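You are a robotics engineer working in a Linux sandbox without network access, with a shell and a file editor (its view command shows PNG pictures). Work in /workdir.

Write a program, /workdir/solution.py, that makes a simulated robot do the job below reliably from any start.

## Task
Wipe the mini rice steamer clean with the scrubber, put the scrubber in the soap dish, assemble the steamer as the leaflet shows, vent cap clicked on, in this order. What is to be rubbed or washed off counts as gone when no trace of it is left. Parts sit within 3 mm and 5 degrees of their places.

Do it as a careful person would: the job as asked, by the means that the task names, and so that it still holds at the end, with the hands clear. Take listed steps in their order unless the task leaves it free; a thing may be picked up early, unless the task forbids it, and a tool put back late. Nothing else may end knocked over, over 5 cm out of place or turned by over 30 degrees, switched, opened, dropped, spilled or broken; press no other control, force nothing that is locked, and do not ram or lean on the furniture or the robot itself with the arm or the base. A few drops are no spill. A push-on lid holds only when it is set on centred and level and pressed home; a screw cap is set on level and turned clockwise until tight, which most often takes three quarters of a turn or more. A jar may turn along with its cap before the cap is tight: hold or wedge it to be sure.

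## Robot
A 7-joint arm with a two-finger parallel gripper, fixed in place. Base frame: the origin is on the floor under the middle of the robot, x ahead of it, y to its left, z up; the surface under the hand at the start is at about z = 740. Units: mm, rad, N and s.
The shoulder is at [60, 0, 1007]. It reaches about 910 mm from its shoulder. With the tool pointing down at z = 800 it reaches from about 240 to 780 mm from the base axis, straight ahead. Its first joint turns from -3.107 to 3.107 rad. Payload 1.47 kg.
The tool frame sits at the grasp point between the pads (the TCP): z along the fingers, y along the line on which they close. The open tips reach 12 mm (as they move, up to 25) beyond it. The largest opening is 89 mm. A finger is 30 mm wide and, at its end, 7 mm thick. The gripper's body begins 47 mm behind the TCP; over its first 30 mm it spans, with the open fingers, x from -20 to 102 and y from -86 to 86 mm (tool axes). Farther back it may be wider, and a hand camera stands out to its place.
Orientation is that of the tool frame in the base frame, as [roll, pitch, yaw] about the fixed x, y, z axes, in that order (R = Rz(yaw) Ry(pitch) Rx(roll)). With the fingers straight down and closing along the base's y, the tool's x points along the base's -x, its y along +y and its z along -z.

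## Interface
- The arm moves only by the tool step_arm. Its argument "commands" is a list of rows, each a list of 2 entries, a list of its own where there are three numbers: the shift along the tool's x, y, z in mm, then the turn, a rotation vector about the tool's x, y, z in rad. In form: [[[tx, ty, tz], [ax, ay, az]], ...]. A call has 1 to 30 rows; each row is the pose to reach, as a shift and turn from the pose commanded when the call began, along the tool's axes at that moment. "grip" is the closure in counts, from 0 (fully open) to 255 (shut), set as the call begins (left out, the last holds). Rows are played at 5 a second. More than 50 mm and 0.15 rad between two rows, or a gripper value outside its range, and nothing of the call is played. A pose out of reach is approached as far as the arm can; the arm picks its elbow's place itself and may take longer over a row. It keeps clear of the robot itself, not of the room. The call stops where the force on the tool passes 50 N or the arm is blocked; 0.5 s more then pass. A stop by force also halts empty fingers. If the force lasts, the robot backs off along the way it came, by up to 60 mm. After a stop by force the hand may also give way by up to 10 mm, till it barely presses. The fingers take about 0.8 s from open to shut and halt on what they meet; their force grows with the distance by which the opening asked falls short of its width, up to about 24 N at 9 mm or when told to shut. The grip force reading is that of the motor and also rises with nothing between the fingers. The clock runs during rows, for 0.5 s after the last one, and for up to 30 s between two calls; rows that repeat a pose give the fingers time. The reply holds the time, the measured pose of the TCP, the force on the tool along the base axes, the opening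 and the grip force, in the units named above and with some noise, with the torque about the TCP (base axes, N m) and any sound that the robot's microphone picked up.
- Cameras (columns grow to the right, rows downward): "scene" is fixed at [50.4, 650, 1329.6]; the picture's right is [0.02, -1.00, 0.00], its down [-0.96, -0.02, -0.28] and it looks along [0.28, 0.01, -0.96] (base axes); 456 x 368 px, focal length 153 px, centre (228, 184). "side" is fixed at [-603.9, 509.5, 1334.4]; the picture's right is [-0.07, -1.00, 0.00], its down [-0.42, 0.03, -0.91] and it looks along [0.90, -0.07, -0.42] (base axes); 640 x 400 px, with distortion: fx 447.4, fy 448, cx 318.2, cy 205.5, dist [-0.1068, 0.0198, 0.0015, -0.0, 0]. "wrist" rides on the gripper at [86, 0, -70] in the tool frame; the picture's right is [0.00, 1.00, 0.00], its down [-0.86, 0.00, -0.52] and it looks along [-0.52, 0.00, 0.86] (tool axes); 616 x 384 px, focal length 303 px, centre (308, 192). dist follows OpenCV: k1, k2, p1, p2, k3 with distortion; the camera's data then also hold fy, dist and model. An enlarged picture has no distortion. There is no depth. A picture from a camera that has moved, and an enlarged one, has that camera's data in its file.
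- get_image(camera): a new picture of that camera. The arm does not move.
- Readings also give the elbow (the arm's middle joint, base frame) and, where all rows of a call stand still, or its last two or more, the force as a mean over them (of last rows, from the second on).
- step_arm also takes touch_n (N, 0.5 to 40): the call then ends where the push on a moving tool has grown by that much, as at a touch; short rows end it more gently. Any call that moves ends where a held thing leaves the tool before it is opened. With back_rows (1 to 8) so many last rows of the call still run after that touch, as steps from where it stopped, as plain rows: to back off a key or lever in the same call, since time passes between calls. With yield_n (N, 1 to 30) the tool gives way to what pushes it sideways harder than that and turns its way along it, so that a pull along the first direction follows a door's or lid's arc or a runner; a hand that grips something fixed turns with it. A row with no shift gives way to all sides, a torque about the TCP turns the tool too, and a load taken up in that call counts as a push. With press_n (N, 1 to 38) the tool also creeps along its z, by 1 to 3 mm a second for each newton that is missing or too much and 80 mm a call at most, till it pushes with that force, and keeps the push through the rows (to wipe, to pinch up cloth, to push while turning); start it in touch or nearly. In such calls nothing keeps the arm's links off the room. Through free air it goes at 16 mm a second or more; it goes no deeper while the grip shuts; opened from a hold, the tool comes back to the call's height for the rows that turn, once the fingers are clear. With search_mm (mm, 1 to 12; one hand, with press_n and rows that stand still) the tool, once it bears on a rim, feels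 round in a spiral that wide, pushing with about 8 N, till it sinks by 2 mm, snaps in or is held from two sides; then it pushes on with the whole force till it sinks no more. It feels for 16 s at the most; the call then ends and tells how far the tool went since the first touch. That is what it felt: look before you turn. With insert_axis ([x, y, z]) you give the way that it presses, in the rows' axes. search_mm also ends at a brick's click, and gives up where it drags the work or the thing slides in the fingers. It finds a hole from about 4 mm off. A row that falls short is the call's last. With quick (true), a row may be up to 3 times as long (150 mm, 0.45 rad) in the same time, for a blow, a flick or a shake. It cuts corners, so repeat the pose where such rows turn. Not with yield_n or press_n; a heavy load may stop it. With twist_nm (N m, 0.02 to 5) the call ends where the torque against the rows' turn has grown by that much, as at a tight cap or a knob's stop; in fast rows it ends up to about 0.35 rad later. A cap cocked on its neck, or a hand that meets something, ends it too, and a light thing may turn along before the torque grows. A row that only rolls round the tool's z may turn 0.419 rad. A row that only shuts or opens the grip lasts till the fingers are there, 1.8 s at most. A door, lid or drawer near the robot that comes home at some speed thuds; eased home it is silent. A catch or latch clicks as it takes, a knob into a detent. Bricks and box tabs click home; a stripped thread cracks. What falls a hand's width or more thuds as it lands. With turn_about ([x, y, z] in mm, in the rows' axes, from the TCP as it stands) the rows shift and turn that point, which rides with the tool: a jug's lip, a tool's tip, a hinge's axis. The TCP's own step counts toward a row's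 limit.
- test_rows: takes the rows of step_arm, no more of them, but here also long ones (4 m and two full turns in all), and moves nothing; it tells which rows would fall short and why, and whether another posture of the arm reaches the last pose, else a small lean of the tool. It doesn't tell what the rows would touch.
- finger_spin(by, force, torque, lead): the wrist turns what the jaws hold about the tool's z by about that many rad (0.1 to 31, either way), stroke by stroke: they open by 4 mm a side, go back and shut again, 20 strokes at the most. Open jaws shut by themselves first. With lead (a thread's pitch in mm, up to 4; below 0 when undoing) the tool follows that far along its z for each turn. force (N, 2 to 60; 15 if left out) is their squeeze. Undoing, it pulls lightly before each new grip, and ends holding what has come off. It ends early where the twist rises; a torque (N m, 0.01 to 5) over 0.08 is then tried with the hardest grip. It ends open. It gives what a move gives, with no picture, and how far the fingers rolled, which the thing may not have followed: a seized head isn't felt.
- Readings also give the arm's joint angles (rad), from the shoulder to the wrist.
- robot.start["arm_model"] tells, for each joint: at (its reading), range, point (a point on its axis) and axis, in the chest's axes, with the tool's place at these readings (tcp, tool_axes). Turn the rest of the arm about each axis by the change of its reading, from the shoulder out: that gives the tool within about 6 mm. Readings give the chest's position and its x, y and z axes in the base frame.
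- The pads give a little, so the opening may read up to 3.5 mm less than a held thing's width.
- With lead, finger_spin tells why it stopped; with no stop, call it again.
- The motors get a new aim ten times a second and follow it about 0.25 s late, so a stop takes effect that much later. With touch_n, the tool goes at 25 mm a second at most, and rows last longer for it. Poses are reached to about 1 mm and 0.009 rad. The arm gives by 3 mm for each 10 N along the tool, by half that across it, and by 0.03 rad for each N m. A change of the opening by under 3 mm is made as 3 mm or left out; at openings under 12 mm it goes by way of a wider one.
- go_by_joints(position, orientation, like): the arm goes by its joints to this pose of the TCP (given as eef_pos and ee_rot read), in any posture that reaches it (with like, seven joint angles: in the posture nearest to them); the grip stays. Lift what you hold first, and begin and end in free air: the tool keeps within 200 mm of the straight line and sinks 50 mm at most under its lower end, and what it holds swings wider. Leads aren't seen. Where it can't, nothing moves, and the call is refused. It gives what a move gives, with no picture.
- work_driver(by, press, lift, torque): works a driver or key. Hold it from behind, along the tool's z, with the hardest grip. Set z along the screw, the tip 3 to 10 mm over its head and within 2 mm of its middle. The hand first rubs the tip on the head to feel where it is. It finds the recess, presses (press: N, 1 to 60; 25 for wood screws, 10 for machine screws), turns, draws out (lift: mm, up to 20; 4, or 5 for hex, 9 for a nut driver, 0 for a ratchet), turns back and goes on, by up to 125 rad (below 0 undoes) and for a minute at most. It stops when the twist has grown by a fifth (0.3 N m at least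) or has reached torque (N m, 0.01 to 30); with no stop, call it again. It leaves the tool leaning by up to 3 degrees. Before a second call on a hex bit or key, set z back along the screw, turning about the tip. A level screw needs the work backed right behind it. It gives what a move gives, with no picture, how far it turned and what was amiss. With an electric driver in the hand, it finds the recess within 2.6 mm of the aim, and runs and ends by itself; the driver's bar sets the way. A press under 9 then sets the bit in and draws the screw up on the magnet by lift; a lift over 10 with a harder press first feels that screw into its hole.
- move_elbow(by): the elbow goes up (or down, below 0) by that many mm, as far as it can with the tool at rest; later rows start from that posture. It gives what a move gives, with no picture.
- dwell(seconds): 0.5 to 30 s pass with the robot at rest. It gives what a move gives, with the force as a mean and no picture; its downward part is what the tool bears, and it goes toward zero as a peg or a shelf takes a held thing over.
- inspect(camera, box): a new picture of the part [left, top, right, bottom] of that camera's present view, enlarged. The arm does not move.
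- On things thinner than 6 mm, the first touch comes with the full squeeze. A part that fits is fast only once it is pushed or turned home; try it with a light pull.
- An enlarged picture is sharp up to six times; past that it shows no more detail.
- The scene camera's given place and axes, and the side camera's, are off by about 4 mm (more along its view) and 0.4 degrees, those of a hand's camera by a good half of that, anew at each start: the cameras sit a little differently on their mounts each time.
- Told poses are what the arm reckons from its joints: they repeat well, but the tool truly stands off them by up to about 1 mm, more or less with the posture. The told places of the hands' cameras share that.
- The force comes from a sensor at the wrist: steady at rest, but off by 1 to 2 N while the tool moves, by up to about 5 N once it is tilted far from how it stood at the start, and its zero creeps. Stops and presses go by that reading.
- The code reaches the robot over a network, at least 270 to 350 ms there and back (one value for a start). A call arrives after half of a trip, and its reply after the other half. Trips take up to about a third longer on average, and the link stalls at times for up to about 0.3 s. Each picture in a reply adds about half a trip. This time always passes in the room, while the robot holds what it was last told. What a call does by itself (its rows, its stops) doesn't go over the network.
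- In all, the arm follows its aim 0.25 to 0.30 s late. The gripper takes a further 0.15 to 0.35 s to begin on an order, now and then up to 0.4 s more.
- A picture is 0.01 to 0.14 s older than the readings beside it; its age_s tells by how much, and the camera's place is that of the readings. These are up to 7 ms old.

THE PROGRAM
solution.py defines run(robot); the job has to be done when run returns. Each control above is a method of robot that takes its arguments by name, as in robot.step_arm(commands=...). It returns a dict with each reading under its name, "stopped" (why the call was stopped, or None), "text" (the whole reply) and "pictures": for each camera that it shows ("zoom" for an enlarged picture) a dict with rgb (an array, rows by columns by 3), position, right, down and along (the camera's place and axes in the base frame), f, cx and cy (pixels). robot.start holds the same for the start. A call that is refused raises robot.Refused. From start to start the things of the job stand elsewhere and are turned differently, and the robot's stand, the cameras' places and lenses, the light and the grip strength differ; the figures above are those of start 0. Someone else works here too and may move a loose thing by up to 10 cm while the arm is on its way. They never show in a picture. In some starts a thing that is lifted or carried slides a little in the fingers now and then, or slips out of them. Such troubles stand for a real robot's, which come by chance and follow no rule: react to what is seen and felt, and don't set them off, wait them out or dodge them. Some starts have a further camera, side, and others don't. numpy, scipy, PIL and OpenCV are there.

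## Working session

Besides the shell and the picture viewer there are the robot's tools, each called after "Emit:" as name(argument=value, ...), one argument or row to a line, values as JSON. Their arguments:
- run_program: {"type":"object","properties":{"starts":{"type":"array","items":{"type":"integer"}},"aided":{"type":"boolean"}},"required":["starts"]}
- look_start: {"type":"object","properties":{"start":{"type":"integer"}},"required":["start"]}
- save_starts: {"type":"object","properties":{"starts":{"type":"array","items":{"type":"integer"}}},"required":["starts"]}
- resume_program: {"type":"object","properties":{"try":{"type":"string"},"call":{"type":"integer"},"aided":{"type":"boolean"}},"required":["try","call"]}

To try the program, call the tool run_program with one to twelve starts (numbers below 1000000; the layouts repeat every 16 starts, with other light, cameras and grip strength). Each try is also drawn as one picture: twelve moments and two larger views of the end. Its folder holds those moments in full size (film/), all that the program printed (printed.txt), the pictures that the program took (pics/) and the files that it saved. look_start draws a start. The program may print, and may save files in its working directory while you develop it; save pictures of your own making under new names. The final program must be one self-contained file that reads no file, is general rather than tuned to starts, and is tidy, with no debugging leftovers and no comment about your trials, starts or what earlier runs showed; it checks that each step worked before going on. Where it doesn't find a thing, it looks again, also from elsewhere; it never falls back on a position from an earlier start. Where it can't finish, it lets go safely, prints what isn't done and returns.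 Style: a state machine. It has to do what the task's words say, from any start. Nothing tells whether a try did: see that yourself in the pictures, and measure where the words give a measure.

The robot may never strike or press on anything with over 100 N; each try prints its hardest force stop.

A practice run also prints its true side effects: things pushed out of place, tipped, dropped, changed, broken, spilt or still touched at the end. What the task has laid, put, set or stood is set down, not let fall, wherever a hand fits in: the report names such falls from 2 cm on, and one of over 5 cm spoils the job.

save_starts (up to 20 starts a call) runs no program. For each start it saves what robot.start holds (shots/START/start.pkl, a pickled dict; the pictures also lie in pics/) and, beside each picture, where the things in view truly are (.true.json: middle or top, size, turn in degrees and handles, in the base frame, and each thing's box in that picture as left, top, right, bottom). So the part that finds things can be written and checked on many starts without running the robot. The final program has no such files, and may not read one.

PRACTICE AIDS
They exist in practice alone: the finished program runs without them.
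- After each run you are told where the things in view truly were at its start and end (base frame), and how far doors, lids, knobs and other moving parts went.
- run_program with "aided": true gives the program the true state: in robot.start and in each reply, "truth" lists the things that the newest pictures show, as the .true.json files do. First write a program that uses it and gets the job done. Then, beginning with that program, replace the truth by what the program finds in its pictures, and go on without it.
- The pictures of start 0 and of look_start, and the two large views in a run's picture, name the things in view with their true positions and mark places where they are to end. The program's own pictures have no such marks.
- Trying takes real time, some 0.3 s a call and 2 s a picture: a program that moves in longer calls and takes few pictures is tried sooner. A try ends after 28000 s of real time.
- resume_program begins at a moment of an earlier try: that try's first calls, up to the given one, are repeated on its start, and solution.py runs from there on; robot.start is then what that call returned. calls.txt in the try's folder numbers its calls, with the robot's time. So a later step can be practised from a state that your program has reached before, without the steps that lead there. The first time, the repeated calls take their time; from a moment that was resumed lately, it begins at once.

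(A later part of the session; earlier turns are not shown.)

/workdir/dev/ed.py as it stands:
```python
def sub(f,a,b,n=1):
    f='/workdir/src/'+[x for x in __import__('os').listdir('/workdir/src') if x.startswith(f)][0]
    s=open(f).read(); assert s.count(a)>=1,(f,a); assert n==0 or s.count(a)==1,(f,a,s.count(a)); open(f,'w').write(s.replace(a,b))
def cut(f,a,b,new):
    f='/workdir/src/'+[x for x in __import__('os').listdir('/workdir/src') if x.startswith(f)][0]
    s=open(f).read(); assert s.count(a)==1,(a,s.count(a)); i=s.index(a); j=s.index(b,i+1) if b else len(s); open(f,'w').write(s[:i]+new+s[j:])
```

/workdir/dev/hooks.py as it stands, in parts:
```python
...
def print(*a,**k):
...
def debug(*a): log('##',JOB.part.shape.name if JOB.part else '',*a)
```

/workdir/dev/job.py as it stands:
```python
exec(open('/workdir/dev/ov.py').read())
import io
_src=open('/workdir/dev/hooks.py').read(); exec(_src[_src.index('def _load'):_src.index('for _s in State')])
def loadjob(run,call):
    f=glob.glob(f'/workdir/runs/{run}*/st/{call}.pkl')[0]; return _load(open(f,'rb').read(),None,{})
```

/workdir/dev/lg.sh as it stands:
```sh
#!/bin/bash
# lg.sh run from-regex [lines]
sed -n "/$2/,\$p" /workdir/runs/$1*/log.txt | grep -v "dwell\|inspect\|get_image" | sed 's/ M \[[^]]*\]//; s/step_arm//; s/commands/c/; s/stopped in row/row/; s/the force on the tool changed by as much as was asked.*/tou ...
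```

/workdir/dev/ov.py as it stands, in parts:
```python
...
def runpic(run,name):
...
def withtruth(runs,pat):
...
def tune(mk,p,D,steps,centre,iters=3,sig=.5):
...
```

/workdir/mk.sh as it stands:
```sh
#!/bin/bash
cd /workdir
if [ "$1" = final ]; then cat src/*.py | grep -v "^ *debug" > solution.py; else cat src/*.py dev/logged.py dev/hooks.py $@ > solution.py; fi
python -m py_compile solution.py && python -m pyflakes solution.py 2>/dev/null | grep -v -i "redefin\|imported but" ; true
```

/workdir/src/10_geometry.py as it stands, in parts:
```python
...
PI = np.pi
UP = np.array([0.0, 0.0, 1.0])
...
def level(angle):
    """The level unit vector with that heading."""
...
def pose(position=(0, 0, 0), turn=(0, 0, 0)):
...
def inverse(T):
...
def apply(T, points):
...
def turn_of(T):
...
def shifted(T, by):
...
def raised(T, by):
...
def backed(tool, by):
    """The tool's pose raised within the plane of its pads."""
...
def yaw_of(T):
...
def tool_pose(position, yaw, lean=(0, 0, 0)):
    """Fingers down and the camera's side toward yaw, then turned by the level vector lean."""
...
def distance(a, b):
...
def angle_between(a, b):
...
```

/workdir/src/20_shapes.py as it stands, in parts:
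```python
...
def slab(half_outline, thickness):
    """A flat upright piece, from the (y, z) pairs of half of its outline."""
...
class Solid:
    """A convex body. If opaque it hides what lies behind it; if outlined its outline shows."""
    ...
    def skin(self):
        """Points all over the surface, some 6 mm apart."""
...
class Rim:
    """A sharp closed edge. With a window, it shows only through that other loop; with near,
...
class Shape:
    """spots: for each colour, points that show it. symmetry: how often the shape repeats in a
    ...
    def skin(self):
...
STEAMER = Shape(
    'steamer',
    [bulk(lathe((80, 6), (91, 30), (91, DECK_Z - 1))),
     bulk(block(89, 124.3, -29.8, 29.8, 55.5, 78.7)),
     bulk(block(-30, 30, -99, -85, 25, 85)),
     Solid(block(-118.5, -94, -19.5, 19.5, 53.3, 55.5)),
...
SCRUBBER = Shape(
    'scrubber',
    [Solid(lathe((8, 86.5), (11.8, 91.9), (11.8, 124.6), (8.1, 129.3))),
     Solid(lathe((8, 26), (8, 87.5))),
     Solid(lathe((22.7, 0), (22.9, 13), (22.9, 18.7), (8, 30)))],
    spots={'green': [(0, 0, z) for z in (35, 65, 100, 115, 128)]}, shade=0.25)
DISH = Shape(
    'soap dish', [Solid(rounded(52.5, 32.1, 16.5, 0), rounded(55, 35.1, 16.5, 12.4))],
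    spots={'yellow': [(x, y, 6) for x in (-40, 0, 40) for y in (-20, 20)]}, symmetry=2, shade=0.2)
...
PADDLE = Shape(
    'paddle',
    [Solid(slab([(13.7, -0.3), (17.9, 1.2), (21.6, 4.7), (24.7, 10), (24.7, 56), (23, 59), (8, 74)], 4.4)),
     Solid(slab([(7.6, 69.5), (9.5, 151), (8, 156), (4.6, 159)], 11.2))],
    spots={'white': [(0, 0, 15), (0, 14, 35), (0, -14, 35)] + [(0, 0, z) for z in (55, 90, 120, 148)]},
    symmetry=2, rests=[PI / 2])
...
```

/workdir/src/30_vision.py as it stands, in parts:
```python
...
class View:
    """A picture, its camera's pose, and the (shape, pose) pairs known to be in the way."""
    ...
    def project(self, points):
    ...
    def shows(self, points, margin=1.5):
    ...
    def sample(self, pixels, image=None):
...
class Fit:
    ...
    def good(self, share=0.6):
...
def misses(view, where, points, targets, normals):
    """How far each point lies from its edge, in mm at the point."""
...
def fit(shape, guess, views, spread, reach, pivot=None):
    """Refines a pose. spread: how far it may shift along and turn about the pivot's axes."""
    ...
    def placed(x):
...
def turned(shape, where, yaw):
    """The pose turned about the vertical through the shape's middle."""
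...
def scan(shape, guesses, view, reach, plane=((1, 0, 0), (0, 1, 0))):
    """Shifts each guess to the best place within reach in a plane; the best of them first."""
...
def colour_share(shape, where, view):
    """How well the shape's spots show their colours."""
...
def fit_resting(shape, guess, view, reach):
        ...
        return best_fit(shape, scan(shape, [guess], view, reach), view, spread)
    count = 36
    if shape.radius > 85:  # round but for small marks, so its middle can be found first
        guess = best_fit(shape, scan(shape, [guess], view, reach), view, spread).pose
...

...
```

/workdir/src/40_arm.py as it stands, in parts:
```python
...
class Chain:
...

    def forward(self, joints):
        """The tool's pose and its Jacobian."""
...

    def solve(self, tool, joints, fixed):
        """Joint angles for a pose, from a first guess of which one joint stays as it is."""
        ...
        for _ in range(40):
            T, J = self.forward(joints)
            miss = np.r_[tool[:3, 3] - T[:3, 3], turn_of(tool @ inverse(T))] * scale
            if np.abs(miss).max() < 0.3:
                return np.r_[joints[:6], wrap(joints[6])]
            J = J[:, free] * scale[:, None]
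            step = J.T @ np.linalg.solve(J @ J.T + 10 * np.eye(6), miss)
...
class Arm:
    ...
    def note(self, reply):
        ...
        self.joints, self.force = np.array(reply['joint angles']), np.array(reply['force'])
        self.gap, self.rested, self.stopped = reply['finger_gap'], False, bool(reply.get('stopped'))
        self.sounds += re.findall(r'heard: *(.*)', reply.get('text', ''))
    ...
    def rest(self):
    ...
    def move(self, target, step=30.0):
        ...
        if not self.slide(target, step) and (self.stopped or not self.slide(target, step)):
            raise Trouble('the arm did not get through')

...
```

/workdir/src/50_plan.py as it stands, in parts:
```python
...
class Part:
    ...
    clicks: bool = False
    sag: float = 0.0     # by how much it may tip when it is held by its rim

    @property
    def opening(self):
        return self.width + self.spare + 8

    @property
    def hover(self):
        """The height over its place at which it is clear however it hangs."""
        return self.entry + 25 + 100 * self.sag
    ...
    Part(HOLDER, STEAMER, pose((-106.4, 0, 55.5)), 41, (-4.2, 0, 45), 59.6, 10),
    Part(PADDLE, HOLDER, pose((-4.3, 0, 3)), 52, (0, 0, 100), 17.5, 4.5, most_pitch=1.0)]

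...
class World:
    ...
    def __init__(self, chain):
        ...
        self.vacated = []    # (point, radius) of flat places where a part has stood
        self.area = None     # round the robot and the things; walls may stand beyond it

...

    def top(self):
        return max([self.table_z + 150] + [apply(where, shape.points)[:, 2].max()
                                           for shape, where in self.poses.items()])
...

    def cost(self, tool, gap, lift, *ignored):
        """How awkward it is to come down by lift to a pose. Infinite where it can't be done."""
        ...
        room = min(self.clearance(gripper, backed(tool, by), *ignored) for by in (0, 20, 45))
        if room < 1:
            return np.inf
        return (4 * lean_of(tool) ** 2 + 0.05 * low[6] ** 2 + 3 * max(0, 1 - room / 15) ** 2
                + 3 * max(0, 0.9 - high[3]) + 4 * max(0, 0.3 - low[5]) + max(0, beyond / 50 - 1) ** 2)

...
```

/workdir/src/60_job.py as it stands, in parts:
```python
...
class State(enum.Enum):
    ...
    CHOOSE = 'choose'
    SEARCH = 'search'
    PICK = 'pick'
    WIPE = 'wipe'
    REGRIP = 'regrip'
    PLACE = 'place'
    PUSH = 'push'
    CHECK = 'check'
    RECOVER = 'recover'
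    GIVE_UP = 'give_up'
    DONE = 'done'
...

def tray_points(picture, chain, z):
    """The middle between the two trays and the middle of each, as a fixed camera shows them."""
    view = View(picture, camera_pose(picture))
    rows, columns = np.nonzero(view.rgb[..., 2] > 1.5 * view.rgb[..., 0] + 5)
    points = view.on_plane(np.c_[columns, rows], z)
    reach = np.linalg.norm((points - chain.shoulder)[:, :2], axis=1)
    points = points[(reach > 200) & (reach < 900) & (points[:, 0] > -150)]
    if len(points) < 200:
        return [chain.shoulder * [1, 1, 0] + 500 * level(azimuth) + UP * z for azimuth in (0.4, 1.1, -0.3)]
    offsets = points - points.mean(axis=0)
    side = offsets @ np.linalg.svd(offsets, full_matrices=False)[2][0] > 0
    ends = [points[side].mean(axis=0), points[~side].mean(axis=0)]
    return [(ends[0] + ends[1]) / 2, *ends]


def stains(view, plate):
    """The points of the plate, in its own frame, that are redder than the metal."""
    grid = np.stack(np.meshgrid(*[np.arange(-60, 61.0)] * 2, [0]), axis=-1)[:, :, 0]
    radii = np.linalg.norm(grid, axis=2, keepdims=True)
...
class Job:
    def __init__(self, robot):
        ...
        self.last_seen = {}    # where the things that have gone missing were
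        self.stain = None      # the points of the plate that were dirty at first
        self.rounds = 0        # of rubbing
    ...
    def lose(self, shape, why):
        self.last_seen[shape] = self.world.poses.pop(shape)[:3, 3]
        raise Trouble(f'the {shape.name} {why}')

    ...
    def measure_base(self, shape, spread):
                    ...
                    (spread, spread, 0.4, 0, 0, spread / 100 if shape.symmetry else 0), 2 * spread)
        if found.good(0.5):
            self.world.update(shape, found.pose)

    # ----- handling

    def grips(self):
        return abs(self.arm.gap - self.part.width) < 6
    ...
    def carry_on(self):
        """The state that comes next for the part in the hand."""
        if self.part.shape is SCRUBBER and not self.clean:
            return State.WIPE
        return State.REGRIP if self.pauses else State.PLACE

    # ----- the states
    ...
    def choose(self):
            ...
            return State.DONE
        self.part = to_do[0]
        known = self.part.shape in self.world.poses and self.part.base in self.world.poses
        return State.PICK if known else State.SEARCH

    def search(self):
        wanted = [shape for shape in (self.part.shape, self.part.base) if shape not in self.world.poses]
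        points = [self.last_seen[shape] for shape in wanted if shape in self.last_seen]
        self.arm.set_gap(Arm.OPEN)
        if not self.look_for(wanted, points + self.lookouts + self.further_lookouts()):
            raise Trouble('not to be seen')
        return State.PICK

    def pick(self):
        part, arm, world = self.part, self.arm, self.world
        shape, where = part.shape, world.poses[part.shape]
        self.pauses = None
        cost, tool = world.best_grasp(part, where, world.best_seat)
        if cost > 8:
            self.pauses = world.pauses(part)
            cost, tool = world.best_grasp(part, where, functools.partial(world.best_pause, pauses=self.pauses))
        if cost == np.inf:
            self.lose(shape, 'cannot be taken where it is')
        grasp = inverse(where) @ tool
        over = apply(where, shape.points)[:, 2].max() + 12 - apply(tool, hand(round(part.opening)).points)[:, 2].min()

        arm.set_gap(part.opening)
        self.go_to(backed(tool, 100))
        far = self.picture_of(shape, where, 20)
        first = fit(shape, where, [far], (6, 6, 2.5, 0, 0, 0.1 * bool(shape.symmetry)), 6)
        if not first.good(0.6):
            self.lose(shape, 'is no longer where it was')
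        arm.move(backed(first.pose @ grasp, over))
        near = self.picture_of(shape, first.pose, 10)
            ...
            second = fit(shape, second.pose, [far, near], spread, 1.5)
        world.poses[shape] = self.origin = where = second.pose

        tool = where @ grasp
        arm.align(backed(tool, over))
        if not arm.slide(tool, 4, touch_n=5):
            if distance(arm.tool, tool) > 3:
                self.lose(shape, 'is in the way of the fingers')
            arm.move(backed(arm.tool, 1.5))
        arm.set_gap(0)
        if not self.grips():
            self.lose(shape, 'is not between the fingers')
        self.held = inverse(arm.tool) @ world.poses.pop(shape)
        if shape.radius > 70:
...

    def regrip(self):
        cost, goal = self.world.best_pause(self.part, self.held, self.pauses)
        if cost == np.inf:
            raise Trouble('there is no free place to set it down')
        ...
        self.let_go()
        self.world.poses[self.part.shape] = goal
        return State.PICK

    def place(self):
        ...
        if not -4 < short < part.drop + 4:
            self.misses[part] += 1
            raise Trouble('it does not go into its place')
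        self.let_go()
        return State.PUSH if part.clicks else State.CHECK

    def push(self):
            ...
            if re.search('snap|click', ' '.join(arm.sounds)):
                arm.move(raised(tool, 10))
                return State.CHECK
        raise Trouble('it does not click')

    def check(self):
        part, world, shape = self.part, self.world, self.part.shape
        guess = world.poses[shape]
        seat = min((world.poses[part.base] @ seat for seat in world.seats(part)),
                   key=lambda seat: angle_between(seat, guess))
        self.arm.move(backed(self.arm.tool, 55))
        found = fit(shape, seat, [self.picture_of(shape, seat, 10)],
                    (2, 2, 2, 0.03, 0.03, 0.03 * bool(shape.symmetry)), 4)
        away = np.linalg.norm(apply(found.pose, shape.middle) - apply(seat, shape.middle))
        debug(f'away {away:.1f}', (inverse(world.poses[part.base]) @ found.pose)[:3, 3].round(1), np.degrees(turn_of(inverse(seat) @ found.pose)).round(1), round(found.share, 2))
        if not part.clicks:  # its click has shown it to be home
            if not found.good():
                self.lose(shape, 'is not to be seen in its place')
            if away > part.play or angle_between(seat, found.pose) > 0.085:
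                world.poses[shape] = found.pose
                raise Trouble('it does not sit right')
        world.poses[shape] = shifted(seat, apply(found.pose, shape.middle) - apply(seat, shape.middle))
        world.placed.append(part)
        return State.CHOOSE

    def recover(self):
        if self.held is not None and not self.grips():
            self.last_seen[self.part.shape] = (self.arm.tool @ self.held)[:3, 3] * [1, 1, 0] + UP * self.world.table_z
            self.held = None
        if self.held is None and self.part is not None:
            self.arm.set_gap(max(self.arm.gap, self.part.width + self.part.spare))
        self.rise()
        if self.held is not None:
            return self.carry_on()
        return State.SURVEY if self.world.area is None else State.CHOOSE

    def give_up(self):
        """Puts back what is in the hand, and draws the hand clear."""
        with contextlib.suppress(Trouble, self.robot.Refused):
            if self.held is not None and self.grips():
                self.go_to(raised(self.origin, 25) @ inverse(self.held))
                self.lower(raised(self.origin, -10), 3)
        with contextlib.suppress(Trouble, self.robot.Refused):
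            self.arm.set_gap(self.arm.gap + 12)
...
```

View /workdir/v/a.png

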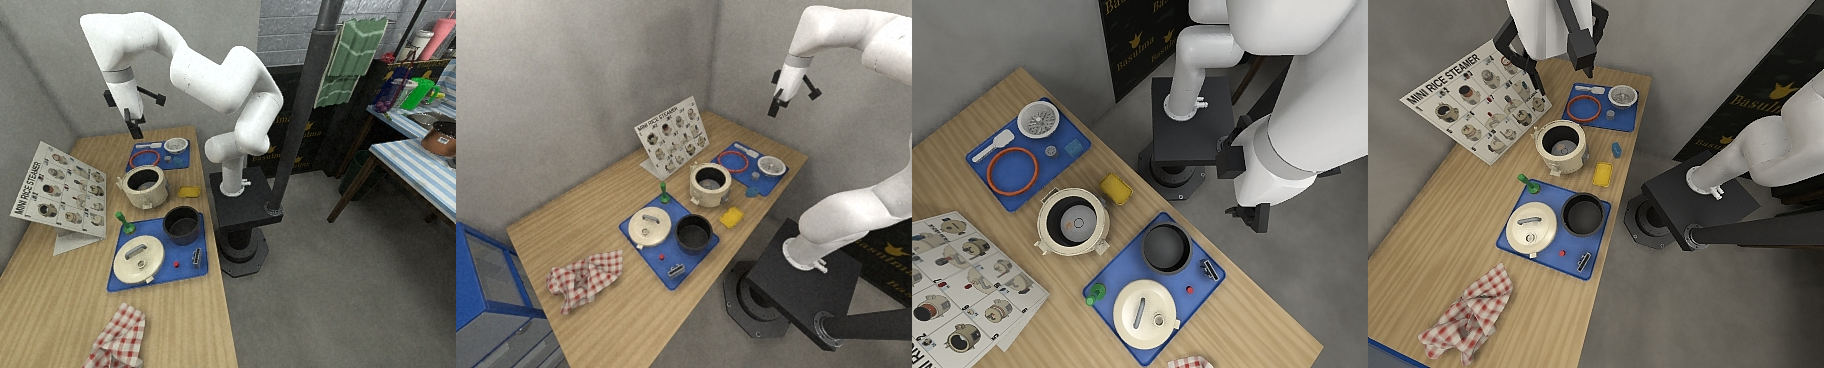

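```bash
cd /workdir && cat > /tmp/e.py <<'E'
exec(open('/workdir/dev/ed.py').read())
cut('60','def tray_points(','def stains(','''def tray_points(picture, chain, z):
    """The middle between the two trays and the middle of each, as a fixed camera shows them."""
    view = View(picture, camera_pose(picture))
    points = np.stack(np.meshgrid(np.arange(-150, 900, 8), np.arange(-900, 900, 8), [z]), axis=-1).reshape(-1, 3)
    reach = np.linalg.norm((points - chain.shoulder)[:, :2], axis=1)
    points = points[view.shows(points) & (reach > 200) & (reach < 900)]
    red, _, blue = view.sample(view.project(points)[0][None])[0].T
    points = points[blue > 1.5 * red + 5]
    if len(points) < 200:
        return [chain.shoulder * [1, 1, 0] + 500 * level(azimuth) + UP * z for azimuth in (0.4, 1.1, -0.3)]
    axes = np.linalg.svd(points - points.mean(axis=0), full_matrices=False)[2]
    points = points @ axes.T
    side = points[:, 0] > np.percentile(points[:, 0], (2, 98)).mean()
    ends = [np.percentile(tray, (3, 97), axis=0).mean(axis=0) @ axes for tray in (points[side], points[~side])]
    return [(ends[0] + ends[1]) / 2, *ends]


''')
sub('30','    count = 36\n','    count = 36 if shape.size < 60 else 90\n')
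cut('40','    def forward(self, joints):','    def solve(','''    def links(self, joints):
        """The tool's pose, and a point on each joint's axis and its direction."""
        turns = Rotation.from_rotvec(self.axes * (joints - self.at)[:, None]).as_matrix()
        T, points, axes = np.eye(4), np.zeros((7, 3)), np.zeros((7, 3))
        for i in range(7):
            points[i], axes[i] = apply(T, self.points[i]), T[:3, :3] @ self.axes[i]
            T[:3, 3] += T[:3, :3] @ (self.points[i] - turns[i] @ self.points[i])
            T[:3, :3] = T[:3, :3] @ turns[i]
        return T @ self.tool, points, axes

    def forearm(self, joints):
        """The centres and radii of balls that hold the forearm, however it is turned."""
        _, points, axes = self.links(joints)
        return zip(points[5] - np.outer([0, 70, 150, 240], axes[4]), (100, 100, 75, 65))

''')
sub('40','''            T, J = self.forward(joints)
''','''            T, points, axes = self.links(joints)
''')
sub('40','J = J[:, free] * scale[:, None]','J = np.vstack([np.cross(axes, T[:3, 3] - points).T, axes.T])[:, free] * scale[:, None]')
sub('50','''    def cost(self, tool''','''    def forearm_room(self, joints):
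        """The least distance from the forearm to the table and the things."""
        points = np.vstack([apply(where, shape.skin[::4]) for shape, where in self.poses.items()])
        return min(min(np.linalg.norm(points - centre, axis=1).min(), centre[2] - self.table_z) - radius
                   for centre, radius in self.chain.forearm(joints))

    def cost(self, tool''')
sub('50','''        if room < 1:
            return np.inf
        return (4 * lean_of(tool) ** 2 + 0.05 * low[6] ** 2 + 3 * max(0, 1 - room / 15) ** 2
''','''        arm_room = self.forearm_room(low)
        if room < 1 or arm_room < 15:
            return np.inf
        return (4 * lean_of(tool) ** 2 + 0.05 * low[6] ** 2
                + 3 * max(0, 1 - room / 15) ** 2 + 3 * max(0, 1 - arm_room / 70) ** 2
''')
E
python /tmp/e.py; grep -n "forward" src/* dev/hooks.py; python /tmp/a.py | cut -c1-150; cat > /tmp/b.py <<'E'
exec(open('/workdir/dev/job.py').read())
for call in (409,429):
    J,name=loadjob('016_start10',call); ch=J.arm.chain; q=J.arm.joints
    print(J.world.forearm_room(q),J.world.forearm_room(ch.posture(J.arm.tool)))
J,_=loadjob('016_start6',341)
for n in ('394',):
    v=runpic('016_start6',n+'_wrist'); v.camera=v.tool@J.camera.mount; v.screens+=J.world.others()
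    for g in candidates(PADDLE,PADDLE.rests[0],v,742):
        f=fit_resting(PADDLE,g,v,10); print(n,apply(f.pose,PADDLE.middle),'%.2f n%d c%.2f v%.2f'%(f.share,f.count,colour_share(PADDLE,f.pose,v),share_in_view(PADDLE,f.pose,v)))
E
python /tmp/b.py
```

```text
0 steamer [393. 486.] L [array([376., 464.]), array([181., 680.]), array([571., 248.])] far 240.0 [np.float64(27.0), np.float64(287.0), np.float64(298
1 steamer [468.  68.] L [array([425.,  67.]), array([417., 364.]), array([ 432., -230.])] far 241.0 [np.float64(44.0), np.float64(301.0), np.float64(3
2 steamer [521.  15.] L [array([465.,  16.]), array([462., 311.]), array([ 468., -279.])] far 208.0 [np.float64(56.0), np.float64(302.0), np.float64(2
3 steamer [421. 439.] L [array([413., 395.]), array([203., 618.]), array([623., 171.])] far 230.0 [np.float64(45.0), np.float64(282.0), np.float64(336
4 steamer [416. 447.] L [array([393., 405.]), array([177., 622.]), array([610., 188.])] far 174.0 [np.float64(48.0), np.float64(296.0), np.float64(324
5 steamer [450. -82.] L [array([402., -66.]), array([402., 212.]), array([ 401., -344.])] far 180.0 [np.float64(51.0), np.float64(297.0), np.float64(2
6 steamer [470. -32.] L [array([422., -49.]), array([413., 251.]), array([ 431., -349.])] far 167.0 [np.float64(51.0), np.float64(288.0), np.float64(3
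7 steamer [512.  17.] L [array([478.,  17.]), array([500., 302.]), array([ 456., -267.])] far 180.0 [np.float64(34.0), np.float64(286.0), np.float64(2
8 steamer [350. 439.] L [array([340., 414.]), array([125., 639.]), array([556., 188.])] far 180.0 [np.float64(27.0), np.float64(301.0), np.float64(325
9 steamer [408. 432.] L [array([393., 400.]), array([179., 622.]), array([608., 177.])] far 166.0 [np.float64(35.0), np.float64(297.0), np.float64(324
10 steamer [338. 451.] L [array([332., 408.]), array([118., 636.]), array([546., 180.])] far 190.0 [np.float64(43.0), np.float64(287.0), np.float64(34
11 steamer [338. 452.] L [array([312., 404.]), array([101., 618.]), array([524., 191.])] far 228.0 [np.float64(54.0), np.float64(290.0), np.float64(32
12 steamer [428. 451.] L [array([399., 384.]), array([181., 599.]), array([616., 170.])] far 286.0 [np.float64(73.0), np.float64(288.0), np.float64(33
13 steamer [460. 341.] L [array([425., 293.]), array([209., 513.]), array([641.,  72.])] far 209.0 [np.float64(59.0), np.float64(305.0), np.float64(32
14 steamer [385. 475.] L [array([380., 437.]), array([173., 672.]), array([588., 202.])] far 263.0 [np.float64(38.0), np.float64(290.0), np.float64(34
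15 steamer [458. 351.] L [array([439., 297.]), array([216., 508.]), array([663.,  86.])] far 166.0 [np.float64(57.0), np.float64(289.0), np.float64(33
-13.718407466124063 4.094594964022718
-15.517834387585253 0.6495766031212327
394 [ 507.96 -460.86  747.41] 1.00 n87 c1.00 v0.98
394 [689.72  -3.18 746.32] 0.41 n91 c0.79 v1.00
394 [707.03 -90.02 745.65] 0.32 n94 c0.85 v1.00
```

```bash
cd /workdir && export OMP_NUM_THREADS=1; (timeout 550 python dev/p1.py 0 1 2 3 4 5 6 7 > /tmp/p0.txt 2>&1 &  timeout 550 python dev/p1.py 8 9 10 11 12 13 14 15 > /tmp/p1.txt 2>&1; wait); cat /tmp/p0.txt /tmp/p1.txt | sed 's/ q[-0-9]*\/[-0-9]*//g; s/ t[01]\b//g; s/ l0//g'
```

```text
0 rubber 0.6/0.6 l18; pot 0.6/2.4 l22; basket 0.0/0.0; g ring 0.0/1.5; lid 0.6/0.6 l18; valve 0.1/1.2 l9; nt cap 0.0/0.4; ip cup 0.1/1.4; holder 0.4/0.8; paddle[inf pause l9] 4.2/1.6 l56 t5
1 rubber 0.0/0.1; pot 0.6/2.4 l22; basket 0.0/0.0; g ring 0.0/1.5; lid 0.0/0.2; valve 0.0/1.1; nt cap 0.0/0.4; ip cup 0.3/1.4; holder 0.7/0.7; paddle[inf pause] 3.3/2.1 l48 t5
2 rubber 0.0/0.1; pot 0.6/2.4 l22; basket 0.0/0.0; g ring 0.0/1.5; lid 0.0/0.1; valve 0.0/1.1; nt cap 0.0/0.4; ip cup 0.0/1.4; holder 0.4/0.8; paddle[inf pause] 3.3/2.1 l48 t5
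3 rubber 0.2/0.3 l9; pot 0.6/2.4 l22; basket 0.0/0.0; g ring 0.0/1.5; lid 0.1/0.3 l9; valve 0.0/1.1; nt cap 0.0/0.4; ip cup 0.0/1.4; holder 0.3/0.8; paddle[inf pause l9] 3.2/2.1 l48 t5
4 rubber 0.1/0.2 l9; pot 0.6/2.4 l22; basket 0.0/0.0; g ring 0.0/1.5; lid 0.1/0.3 l9; valve 0.0/1.1; nt cap 0.0/0.4; ip cup 0.0/1.4; holder 0.5/0.8; paddle[inf pause l9] 3.2/2.4 l48 t4
5 rubber 0.0/0.1; pot 0.6/2.4 l22; basket 0.0/0.0; g ring 0.0/1.5; lid 0.0/0.1; valve 0.0/1.1; nt cap 0.0/0.4; ip cup 0.0/1.4; holder 0.3/0.8; paddle[inf pause] 3.2/2.1 l48 t4
6 rubber 0.0/0.1; pot 0.6/2.4 l22; basket 0.0/0.0; g ring 0.0/1.5; lid 0.0/0.1; valve 0.0/1.1; nt cap 0.0/0.4; ip cup 0.1/1.4; holder 0.4/0.8; paddle[inf pause] 3.2/2.1 l48 t4
7 rubber 0.0/0.1; pot 0.6/2.4 l22; basket 0.0/0.0; g ring 0.0/1.5; lid 0.0/0.1; valve 0.0/1.0; nt cap 0.0/0.4; ip cup 0.0/1.4; holder 0.4/0.8; paddle[inf pause] 3.3/2.1 l48 t5
8 rubber 0.0/0.1; pot 0.6/2.4 l22; basket 0.0/0.0; g ring 0.0/1.5; lid 0.1/0.3 l9; valve 0.0/1.0; nt cap 0.0/0.4; ip cup 0.1/1.4; holder 0.7/0.8; paddle[inf pause] 2.3/3.1 l40 t5
9 rubber 0.1/0.3 l9; pot 0.6/2.4 l22; basket 0.0/0.0; g ring 0.0/1.5; lid 0.1/0.3 l9; valve 0.0/1.1; nt cap 0.0/0.4; ip cup 0.1/1.4; holder 0.4/0.8; paddle[inf pause l9] 2.3/3.1 l40 t4
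10 rubber 0.2/0.1; pot 0.6/2.4 l22; basket 0.0/0.0; g ring 0.0/1.5; lid 0.1/0.1 l9; valve 0.0/1.0; nt cap 0.0/0.4; ip cup 0.1/2.0; holder 0.5/1.1; paddle[inf pause] 2.3/3.3 l40 t5
11 rubber 0.2/0.1; pot 0.6/2.4 l22; basket 0.0/0.0; g ring 0.0/1.5; lid 0.1/0.3 l9; valve 0.0/1.0; nt cap 0.0/0.4; ip cup 0.0/1.4; holder 0.5/0.8; paddle[inf pause] 3.3/2.1 l48 t5
12 rubber 0.1/0.2 l9; pot 0.6/2.4 l22; basket 0.0/0.0; g ring 0.0/1.5; lid 0.1/0.3 l9; valve 0.0/1.0; nt cap 0.0/0.4; ip cup 0.0/1.4; holder 0.4/0.8; paddle[inf pause l9] 3.2/2.1 l48 t5
13 rubber 0.0/0.1; pot 0.6/2.4 l22; basket 0.0/0.0; g ring 0.0/1.5; lid 0.0/0.1; valve 0.0/1.1; nt cap 0.0/0.4; ip cup 0.1/1.4; holder 0.3/0.8; paddle[inf pause l18] 2.2/3.1 l40 t4
14 rubber 0.8/0.2 l9; pot 0.6/2.4 l22; basket 0.0/0.0; g ring 0.0/1.5; lid 0.4/0.6 l18; valve 0.0/1.1; nt cap 0.0/0.4; ip cup 0.0/1.4; holder 0.5/0.8; paddle[inf pause] 4.2/2.1 l56 t5
15 rubber 0.0/0.1; pot 0.6/2.4 l22; basket 0.0/0.0; g ring 0.0/1.5; lid 0.0/0.1; valve 0.0/1.1; nt cap 0.0/0.4; ip cup 0.0/1.4; holder 0.3/0.8; paddle[inf pause l18] 2.2/3.1 l40 t4
```

```bash
cd /workdir && cat > /tmp/e.py <<'E'
exec(open('/workdir/dev/ed.py').read())
# arm: name the reason of a stop
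sub('40',"self.gap, self.rested, self.stopped = reply['finger_gap'], False, bool(reply.get('stopped'))",
         "self.gap, self.rested, self.stopped = reply['finger_gap'], False, reply.get('stopped')")
sub('40',"raise Trouble('the arm did not get through')","raise Trouble(self.stopped or 'the arm fell short')",0)
# plan
sub('50',"""    sag: float = 0.0     # by how much it may tip when it is held by its rim
""","""    sag: float = 0.0     # by how much it may tip when it is held by its rim
    leans: bool = False  # its place leaves it room to lean along its x
""")
sub('50',"pose((-4.3, 0, 3)), 52, (0, 0, 100), 17.5, 4.5, most_pitch=1.0)]","pose((-4.3, 0, 4)), 51, (0, 0, 100), 17.5, 4.5, most_pitch=1.0,\n         leans=True)]")
sub('50',"""        self.area = None     # round""","""        self.shunned = []    # poses of the tool at which a grasp has failed
        self.area = None     # round""")
sub('50',"""                + 3 * max(0, 1 - room / 15) ** 2 + 3 * max(0, 1 - arm_room / 70) ** 2
""","""                + 3 * max(0, 1 - room / 15) ** 2 + 3 * max(0, 1 - arm_room / 70) ** 2
                + 2 * sum(distance(tool, T) < 15 and angle_between(tool, T) < 0.3 for T in self.shunned)
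""")
sub('50',"""    def top(self):
""","""    def assembly(self, root):
        \"\"\"One shape for a thing and the parts that sit on it.\"\"\"
        solids, rims = list(root.solids), list(root.rims)
        for part in self.placed:
            if part.root is root:
                where = inverse(self.poses[root]) @ self.poses[part.shape]
                solids += [Solid(apply(where, solid.points), outlined=solid.outlined, opaque=solid.opaque)
                           for solid in part.shape.solids]
                rims += [Rim(apply(where, rim.points), rim.bright)
                         for rim in part.shape.rims if rim.window is None]
        return Shape(root.name, solids, rims, symmetry=root.symmetry, shade=root.shade)

    def top(self):
""")
sub('50',"""    @property
    def opening(self):""","""    @property
    def root(self):
        \"\"\"The thing on the table that carries it in the end.\"\"\"
        return DISH if self.base is DISH else STEAMER

    @property
    def opening(self):""")
# job
sub('60',"""    SEARCH = 'search'
""","""    SEARCH = 'search'
    RELOCATE = 'relocate'
""")
sub('60',"""    REGRIP = 'regrip'
""","""    SET_DOWN = 'set_down'
""")
sub('60',"""    CHECK = 'check'
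""","""    CHECK = 'check'
    STRAIGHTEN = 'straighten'
""")
sub('60',"""        self.stain = None  ""","""        self.in_doubt = False  # whether the thing that is to take the part may have been moved
        self.straightened = 0  # times that a leaning part has been stood upright
        self.stain = None  """)
sub('60',"""        self.last_seen[shape] = self.world.poses.pop(shape)[:3, 3]
""","""        self.last_seen[shape] = apply(self.world.poses.pop(shape), shape.middle)
""")
sub('60',"""        if found.good(0.5):
            self.world.update(shape, found.pose)
""","""        if found.good(0.5):
            self.world.update(shape, found.pose)
        elif found.count > 60 and found.share < 0.35:
            self.in_doubt = True
            raise Trouble(f'the {shape.name} is no longer where it was')
""")
sub('60',"""        if self.part.shape is SCRUBBER and not self.clean:
            return State.WIPE
        return State.REGRIP if self.pauses else State.PLACE
""","""        if self.pauses or self.in_doubt:
            return State.SET_DOWN
        return State.WIPE if self.part.shape is SCRUBBER and not self.clean else State.PLACE

    def nearest_seat(self):
        part, world = self.part, self.world
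        return min((world.poses[part.base] @ seat for seat in world.seats(part)),
                   key=lambda seat: angle_between(seat, world.poses[part.shape]))
""")
cut('60',"        self.part = to_do[0]\n","    def pick(self):",'''        self.part = to_do[0]
        if self.part.shape not in self.world.poses or self.part.base not in self.world.poses:
            return State.SEARCH
        return State.RELOCATE if self.in_doubt else State.PICK

    def search(self):
        wanted = [shape for shape in (self.part.shape, self.part.base) if shape not in self.world.poses]
        points = [self.last_seen[shape] for shape in wanted if shape in self.last_seen]
        aside = 50 * level(2.4 * self.failures[self.part])
        self.arm.set_gap(Arm.OPEN)
        if not self.look_for(wanted, points + [point + aside for point in self.lookouts + self.further_lookouts()]):
            raise Trouble('not to be seen')
        return State.CHOOSE

    def relocate(self):
        """Finds the steamer, with all that sits on it, or the dish near where it was."""
        root = self.part.root
        whole, guess = self.world.assembly(root), self.world.poses[root]
        self.arm.set_gap(Arm.OPEN)
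        for way in (0, STRAIGHT_DOWN), (-1.2, 0.27), (1.2, 0.27), (0, 0):
            if self.go_look(apply(guess, UP * whole.height), 330, [way]):
                view = self.camera.wide()
                fits = [fit_resting(whole, where, view, 16) for where in scan(
                    whole, [turned(whole, guess, yaw) for yaw in (0, 0.4, -0.4)], view, 110)]
                found = max(fits, key=lambda found: found.share)
                if found.good(0.7):
                    self.world.update(root, found.pose)
                    self.in_doubt = False
                    return State.CHOOSE
        raise Trouble(f'the {root.name} is not to be seen')

''')
sub('60',"""        world.poses[shape] = self.origin = where = second.pose

        tool = where @ grasp
        arm.align(backed(tool, over))
        if not arm.slide(tool, 4, touch_n=5):
            if distance(arm.tool, tool) > 3:
                self.lose(shape, 'is in the way of the fingers')
            arm.move(backed(arm.tool, 1.5))
        arm.set_gap(0)
        if not self.grips():
            self.lose(shape, 'is not between the fingers')
""","""        world.poses[shape] = where = second.pose
        if apply(where, shape.points)[:, 2].min() < world.table_z + 12:
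            self.origin = where

        tool = where @ grasp
        arm.align(backed(tool, over))
        if not arm.slide(tool, 4, touch_n=5):
            if distance(arm.tool, tool) > 3:
                world.shunned.append(tool)
                self.lose(shape, 'is in the way of the fingers')
            arm.move(backed(arm.tool, 1.5))
        arm.set_gap(0)
        if not self.grips():
            world.shunned.append(tool)
            self.lose(shape, 'is not between the fingers')
""")
sub('60',"""    def regrip(self):
        cost, goal = self.world.best_pause(self.part, self.held, self.pauses)
""","""    def set_down(self):
        \"\"\"Sets the part down on the table, to take it again in another way or later.\"\"\"
        cost, goal = self.world.best_pause(self.part, self.held, self.pauses or [(0, self.origin)])
""")
sub('60',"""        self.world.poses[self.part.shape] = goal
        return State.PICK
""","""        self.world.poses[self.part.shape] = goal
        return State.CHOOSE
""")
sub('60',"""            self.misses[part] += 1
            raise""","""            self.misses[part] += 1
            self.in_doubt = self.misses[part] % 3 == 0
            raise""")
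sub('60',"""                arm.move(raised(tool, 10))
                return State.CHECK
        raise""","""                self.world.placed.append(part)
                arm.move(raised(tool, 10))
                return State.CHOOSE
        raise""")
cut('60',"    def check(self):","    def recover(self):",'''    def check(self):
        part, world, shape, seat = self.part, self.world, self.part.shape, self.nearest_seat()
        self.arm.move(backed(self.arm.tool, 55))
        found = fit(shape, seat, [self.picture_of(shape, seat, 10)],
                    (2, 2, 2, 0.03, 0.03, 0.03 * bool(shape.symmetry)), 4)
        if not found.good():
            self.lose(shape, 'is not to be seen in its place')
        away = apply(found.pose, shape.middle) - apply(seat, shape.middle)
        aside = np.linalg.norm(away[:2])
        debug(f'away {aside:.1f},{away[2]:.1f}', (inverse(world.poses[part.base]) @ found.pose)[:3, 3].round(1), np.degrees(turn_of(inverse(seat) @ found.pose)).round(1), round(found.share, 2))
        world.poses[shape] = found.pose
        if part.leans and 1.8 < aside < 8 and self.straightened < 3:
            return State.STRAIGHTEN
        if aside > part.play or abs(away[2]) > 3 or angle_between(seat, found.pose) > 0.085:
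            raise Trouble('it does not sit right')
        world.poses[shape] = shifted(seat, away)
        world.placed.append(part)
        return State.CHOOSE

    def straighten(self):
        """Shuts the pads on the flat sides of a part that leans in its place."""
        arm, shape, seat, gap = self.arm, self.part.shape, self.nearest_seat(), 40
        self.straightened += 1
        tools = [tool_pose(apply(seat, UP * (shape.height - 10)), yaw_of(seat) + side * PI / 2) for side in (1, -1)]
        cost, tool = cheapest([(self.world.cost(tool, gap, 50, shape), tool) for tool in tools])
        if cost == np.inf:
            raise Trouble('it does not sit right')
        arm.set_gap(gap)
        self.go_to(raised(tool, 50))
        if not arm.slide(tool, 4, touch_n=4):
            raise Trouble('it is in the way of the fingers')
        arm.rest()
        arm.align(tool)
        arm.set_gap(0)
        arm.set_gap(gap)
        return State.CHECK

''')
sub('60',"""    def recover(self):
        if self.held""","""    def recover(self):
        self.arm.rest()
        if self.held""")
E
python /tmp/e.py; cat > /tmp/r.py <<'E'
RESUME='/workdir/runs/016_start4/st/411.pkl'
def PATCH(j): j.in_doubt=False; j.straightened=0; j.world.shunned=[]
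E
./mk.sh /tmp/r.py
```

```text
(no output)
```

Emit:
resume_program(
  try="016_start4",
  call=411,
  aided=true,
)

```text
start 4: the program ran to its end; ended at 798 s after 17 calls; force stops 0; side effects: none; picture: runs/017_start4/film.png
truly, at the start (base frame, mm): scrubber middle [338.0, 627.0, 809.0], turned 131.0 degrees; mini rice steamer middle [419.0, 446.0, 812.0], turned -46.0 degrees; wand dish top [342.0, 274.0, 744.0], turned 156.0 degrees; mini steamer pot middle [131.0, 510.0, 787.0], turned 131.0 degrees; steam basket middle [571.0, 83.0, 761.0], turned 135.0 degrees; sealing ring middle [631.0, 278.0, 752.0], turned 135.0 degrees; mini steamer lid middle [196.0, 694.0, 776.0], turned 69.0 degrees; steam valve middle [64.0, 638.0, 754.0], turned 131.0 degrees; drip cup middle [448.0, 158.0, 768.0], turned 35.0 degrees; paddle holder middle [7.0, 583.0, 771.0], turned 26.0 degrees; mini rice paddle middle [730.0, 179.0, 750.0], turned 83.0 degrees; vent cap middle [516.0, 198.0, 757.0], turned 135.0 degrees; soap dish middle [342.0, 274.0, 747.0], turned 156.0 degrees
truly, at the end (base frame, mm): scrubber middle [341.0, 274.0, 809.0], turned 31.0 degrees; mini rice steamer middle [419.0, 446.0, 812.0], turned -46.0 degrees; wand dish top [342.0, 274.0, 744.0], turned 156.0 degrees; mini steamer pot middle [416.0, 448.0, 829.0], turned 40.0 degrees; steam basket middle [417.0, 449.0, 858.0], turned 178.0 degrees; sealing ring middle [417.0, 448.0, 870.0], turned 164.0 degrees; mini steamer lid middle [422.0, 453.0, 903.0], turned -46.0 degrees; steam valve middle [447.0, 477.0, 911.0], turned 86.0 degrees; drip cup middle [492.0, 369.0, 824.0], turned -46.0 degrees; paddle holder middle [343.0, 525.0, 823.0], turned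 -46.0 degrees; mini rice paddle middle [341.0, 527.0, 880.0], turned -46.0 degrees; vent cap middle [447.0, 477.0, 915.0], turned 164.0 degrees; dish tray middle [167.0, 614.0, 746.0], turned -49.0 degrees; soap dish middle [342.0, 274.0, 747.0], turned 156.0 degrees
The steamer is clean and assembled.
```

```bash
cd /workdir && dev/lg.sh 017_start4 '==' 30 200; ./mk.sh
```

```text
== check paddle call 411
 412 772s {c: 2} [325.4, 543.2, 966.0] F [-0.1, 0.3, 0.0] gap 29.1 
FIT 001_check_paddle 0.95 n65 [339.1 529.6 880. ] y-45.9 t1.3 d [-1.3 1.9 -0.2] [-1. -0.8 0.2] T [338.0, 530.0, 880.0] y-46.0 t3 z[800.0, 960.0]
## paddle away 2.3,-0.2 [-4.8 0.2 3.9] [-0.2 -1.3 0.2] 0.95
== straighten paddle call 414
 415 776s {c: 4, grip: 140} [325.5, 543.0, 966.5] F [0.0, 0.1, 0.0] gap 40.5 
 416 777s {c: 3} [326.0, 542.6, 1022.6] F [0.2, 0.1, -0.1] gap 40.5 
 417 778s move_elbow {by: 150} [325.7, 542.7, 1022.5] F [0.0, 0.2, 0.1] gap 40.5 out of reach, approached as far as the arm can: row 1
 418 780s {c: 24} [326.8, 538.6, 1021.7] F [0.0, 0.1, -0.1] gap 40.5 out of reach, approached as far as the arm can: row 4 (row 4: the arm is stretched; short by 2.0 mm and 0.052 rad)
 419 783s go_by_joints {} [340.5, 527.7, 1018.8] F [0.1, 0.5, 0.2] gap 40.5 q [ 1.1 0.44 -0.02 1.31 0. 1.4 0.32] 
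 420 784s {c: 1} [340.0, 527.7, 999.7] F [0.1, 0.3, -0.3] gap 40.5 
 421 788s {c: 13, touch_n: 4} [340.9, 527.6, 948.9] F [0.3, 0.3, 0.0] gap 40.5 
 423 791s {c: 4, grip: 255} [340.8, 527.7, 949.1] F [0.1, 0.4, 0.1] gap 13.2 
 424 794s {c: 4, grip: 140} [340.8, 527.7, 949.1] F [0.1, 0.2, 0.0] gap 39.9 
== check paddle call 424
 425 795s {c: 2} [340.6, 527.6, 1004.1] F [-0.1, 0.4, -0.3] gap 39.9 
FIT 002_check_paddle 0.60 n65 [341.1 528. 882. ] y-47.0 t0.6 d [0.7 0.3 1.9] [-0.2 0.6 -1. ] T [341.0, 527.0, 880.0] y-46.0 t0 z[800.0, 960.0]
## paddle away 0.7,1.9 [-4.4 -0.1 5.9] [-0.6 0.3 -1. ] 0.6
== choose paddle call 427
 428 798s {c: 1} [340.5, 527.4, 1019.5] F [0.3, 0.5, -0.4] gap 39.9 
>> The steamer is clean and assembled.
```

```bash
cd /workdir && rm -f v/a.png; ls runs/016_start4/ov/*paddle.jpg | tr '\n' ' '; python dev/mont.py v/a.png 3 runs/017_start4/ov/00[12]*.jpg runs/016_start4/ov/{088,090,093,097}*.jpg
```

```text
runs/016_start4/ov/087_pick_paddle.jpg runs/016_start4/ov/088_pick_paddle.jpg runs/016_start4/ov/089_pick_paddle.jpg runs/016_start4/ov/090_measure_held_paddle.jpg runs/016_start4/ov/091_measure_held_paddle.jpg runs/016_start4/ov/092_pick_paddle.jpg runs/016_start4/ov/093_pick_paddle.jpg runs/016_start4/ov/094_pick_paddle.jpg runs/016_start4/ov/096_measure_held_paddle.jpg runs/016_start4/ov/097_measure_held_paddle.jpg runs/016_start4/ov/098_measure_held_paddle.jpg runs/016_start4/ov/100_check_paddle.jpg runs/016_start4/ov/101_pick_paddle.jpg runs/016_start4/ov/102_pick_paddle.jpg runs/016_start4/ov/103_pick_paddle.jpg runs/016_start4/ov/105_measure_held_paddle.jpg runs/016_start4/ov/106_measure_held_paddle.jpg runs/016_start4/ov/108_check_paddle.jpg runs/016_start4/ov/109_pick_paddle.jpg runs/016_start4/ov/110_pick_paddle.jpg runs/016_start4/ov/111_pick_paddle.jpg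 runs/016_start4/ov/113_measure_held_paddle.jpg runs/016_start4/ov/114_measure_held_paddle.jpg runs/016_start4/ov/116_check_paddle.jpg runs/016_start4/ov/117_pick_paddle.jpg runs/016_start4/ov/118_pick_paddle.jpg runs/016_start4/ov/119_pick_paddle.jpg runs/016_start4/ov/121_measure_held_paddle.jpg runs/016_start4/ov/122_measure_held_paddle.jpg runs/016_start4/ov/124_check_paddle.jpg runs/016_start4/ov/125_pick_paddle.jpg runs/016_start4/ov/126_pick_paddle.jpg runs/016_start4/ov/127_pick_paddle.jpg runs/016_start4/ov/129_measure_held_paddle.jpg runs/016_start4/ov/130_measure_held_paddle.jpg runs/016_start4/ov/132_check_paddle.jpg 
```

View /workdir/v/a.png

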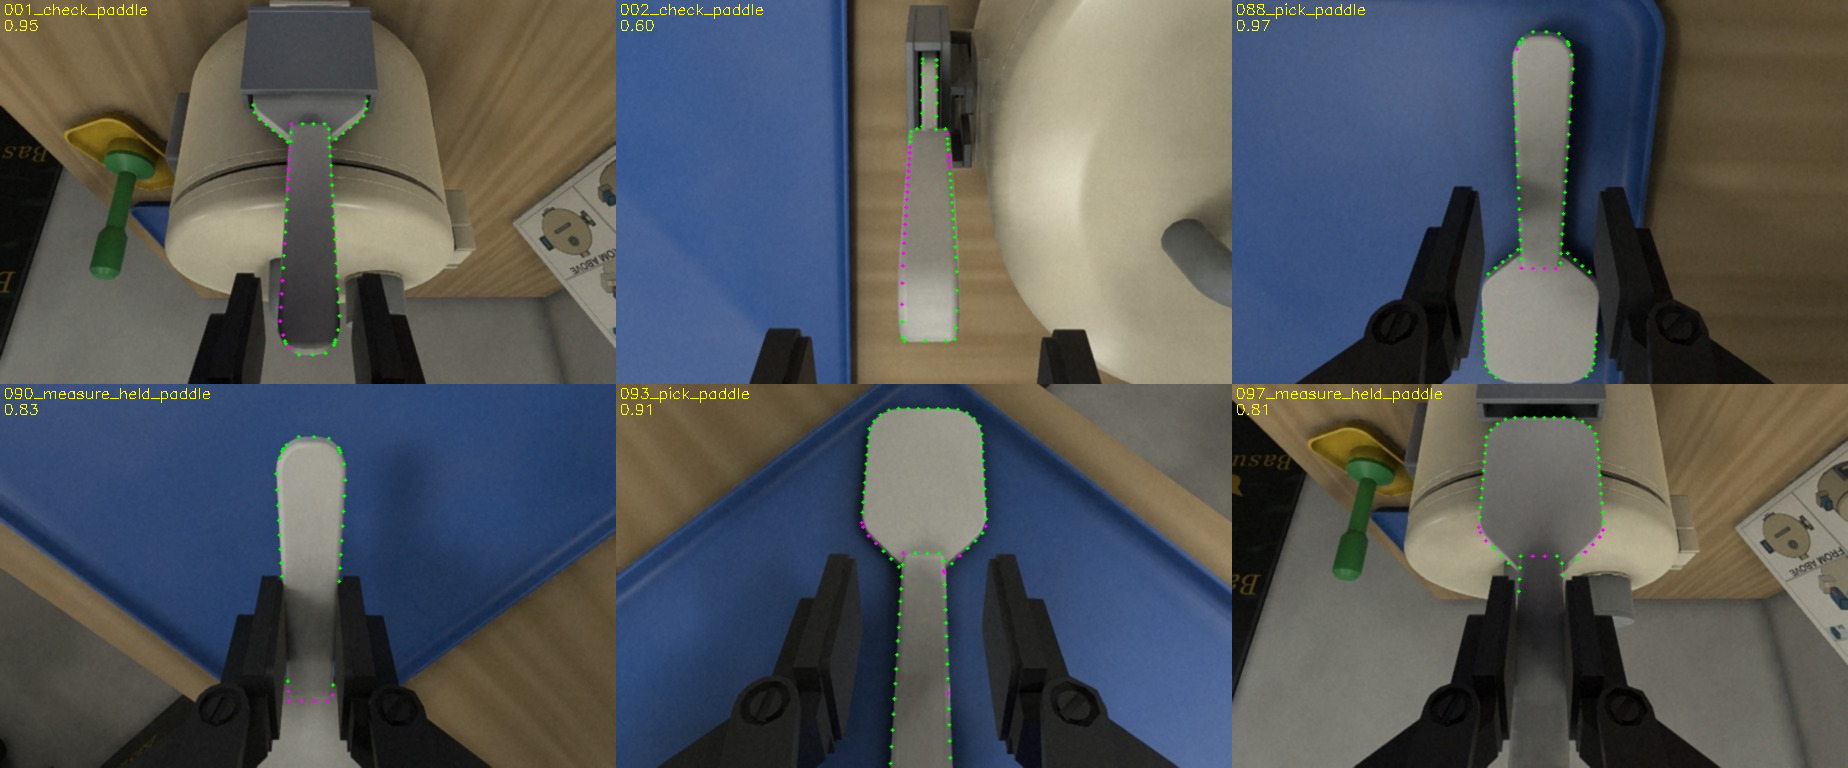

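```bash
cd /workdir && cat > /tmp/a.py <<'E'
exec(open('/workdir/dev/ov.py').read())
D=withtruth(['015','016','017'],'paddle')
D=[(v,d) for v,d in D if np.linalg.norm(apply(d['pose'],(0,0,80))-d['T'])<5]
held=[x for x in D if 'held' in x[0].name]; chk=[x for x in D if 'check' in x[0].name]; pk=[x for x in D if 'pick' in x[0].name]
D=held[::2]+chk+chk[-1:]*3+pk[::7]; print(len(held),len(chk),len(pk),len(D))
def mk(p):
    w0,w1,t,c,top,z0,bt,bw,sh,shz,tip,r=p
    h=[(w0,z0),(w1,top-8),(w1-1.5,top-3),(w1-5,top)]
    return Shape('paddle',[Solid(slab([(bw-11,tip),(bw-6.8+r,tip+1.5-r),(bw-3.1+r,tip+5-r),(bw,10),(bw,shz),(8,sh)],bt)),
      Solid(slab(h,t-2*c),slab([(y-c,z-(c if z>100 else 0)) for y,z in h],t))],symmetry=2,rests=[PI/2])
p=tune(mk,[7.8,10,13,1.5,160,69.5,4.4,24.7,74,56,0,0],D,[.4,.4,.5,.5,.6,1,.5,.3,1,1,.5,.5],(0,0,80),iters=3,sig=.7)
for k in ('held','check','pick'):
    e=np.array([d['e'] for v,d in D if k in v.name]); print(k,e.mean(0),e.std(0))
E
OMP_NUM_THREADS=1 timeout 570 python /tmp/a.py
```

```text
38 12 93 48
start 4.247817286011475
[  7.8   9.6  13.5   1.5 159.4  71.5   5.4  24.7  74.   57.    0.5   0. ] 3.636
[  8.04   9.6   13.2    1.5  159.4   71.5    5.1   24.7   74.6   57.6    0.5   -0.3 ] 3.157
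[  8.04   9.74  13.2    1.86 159.62  71.86   4.92  24.7   74.6   57.6    0.5   -0.3 ] 2.997
held [ 0.09  0.16 -0.01] [0.42 0.6  0.51]
check [0.18 0.29 0.24] [0.3  0.28 0.17]
pick [ 0.06 -0.12  0.48] [0.41 0.37 0.24]
```

```bash
cd /workdir && cat > /tmp/e.py <<'E'
exec(open('/workdir/dev/ed.py').read())
cut('20',"    [Solid(slab([(13.7, -0.3)","    spots={'white': [(0, 0, 15)","""    [Solid(slab([(13.7, 0.5), (17.6, 2.3), (21.3, 5.8), (24.7, 10), (24.7, 57.6), (8, 74.6)], 4.9)),
     Solid(slab([(8, 71.9), (9.7, 151.6), (8.2, 156.6), (4.7, 159.6)], 9.5),
           slab([(6.2, 71.9), (7.9, 149.8), (6.4, 154.8), (2.9, 157.8)], 13.2))],
""")
sub('60',"        return State.PUSH if part.clicks else State.CHECK","        return State.PUSH if part.clicks else State.STRAIGHTEN if part.leans else State.CHECK")
sub('60',"        arm.set_gap(gap)\n        self.go_to(raised(tool, 50))","        self.go_to(raised(tool, 50))\n        arm.set_gap(gap)")
E
python /tmp/e.py; ./mk.sh
```

```text
(no output)
```

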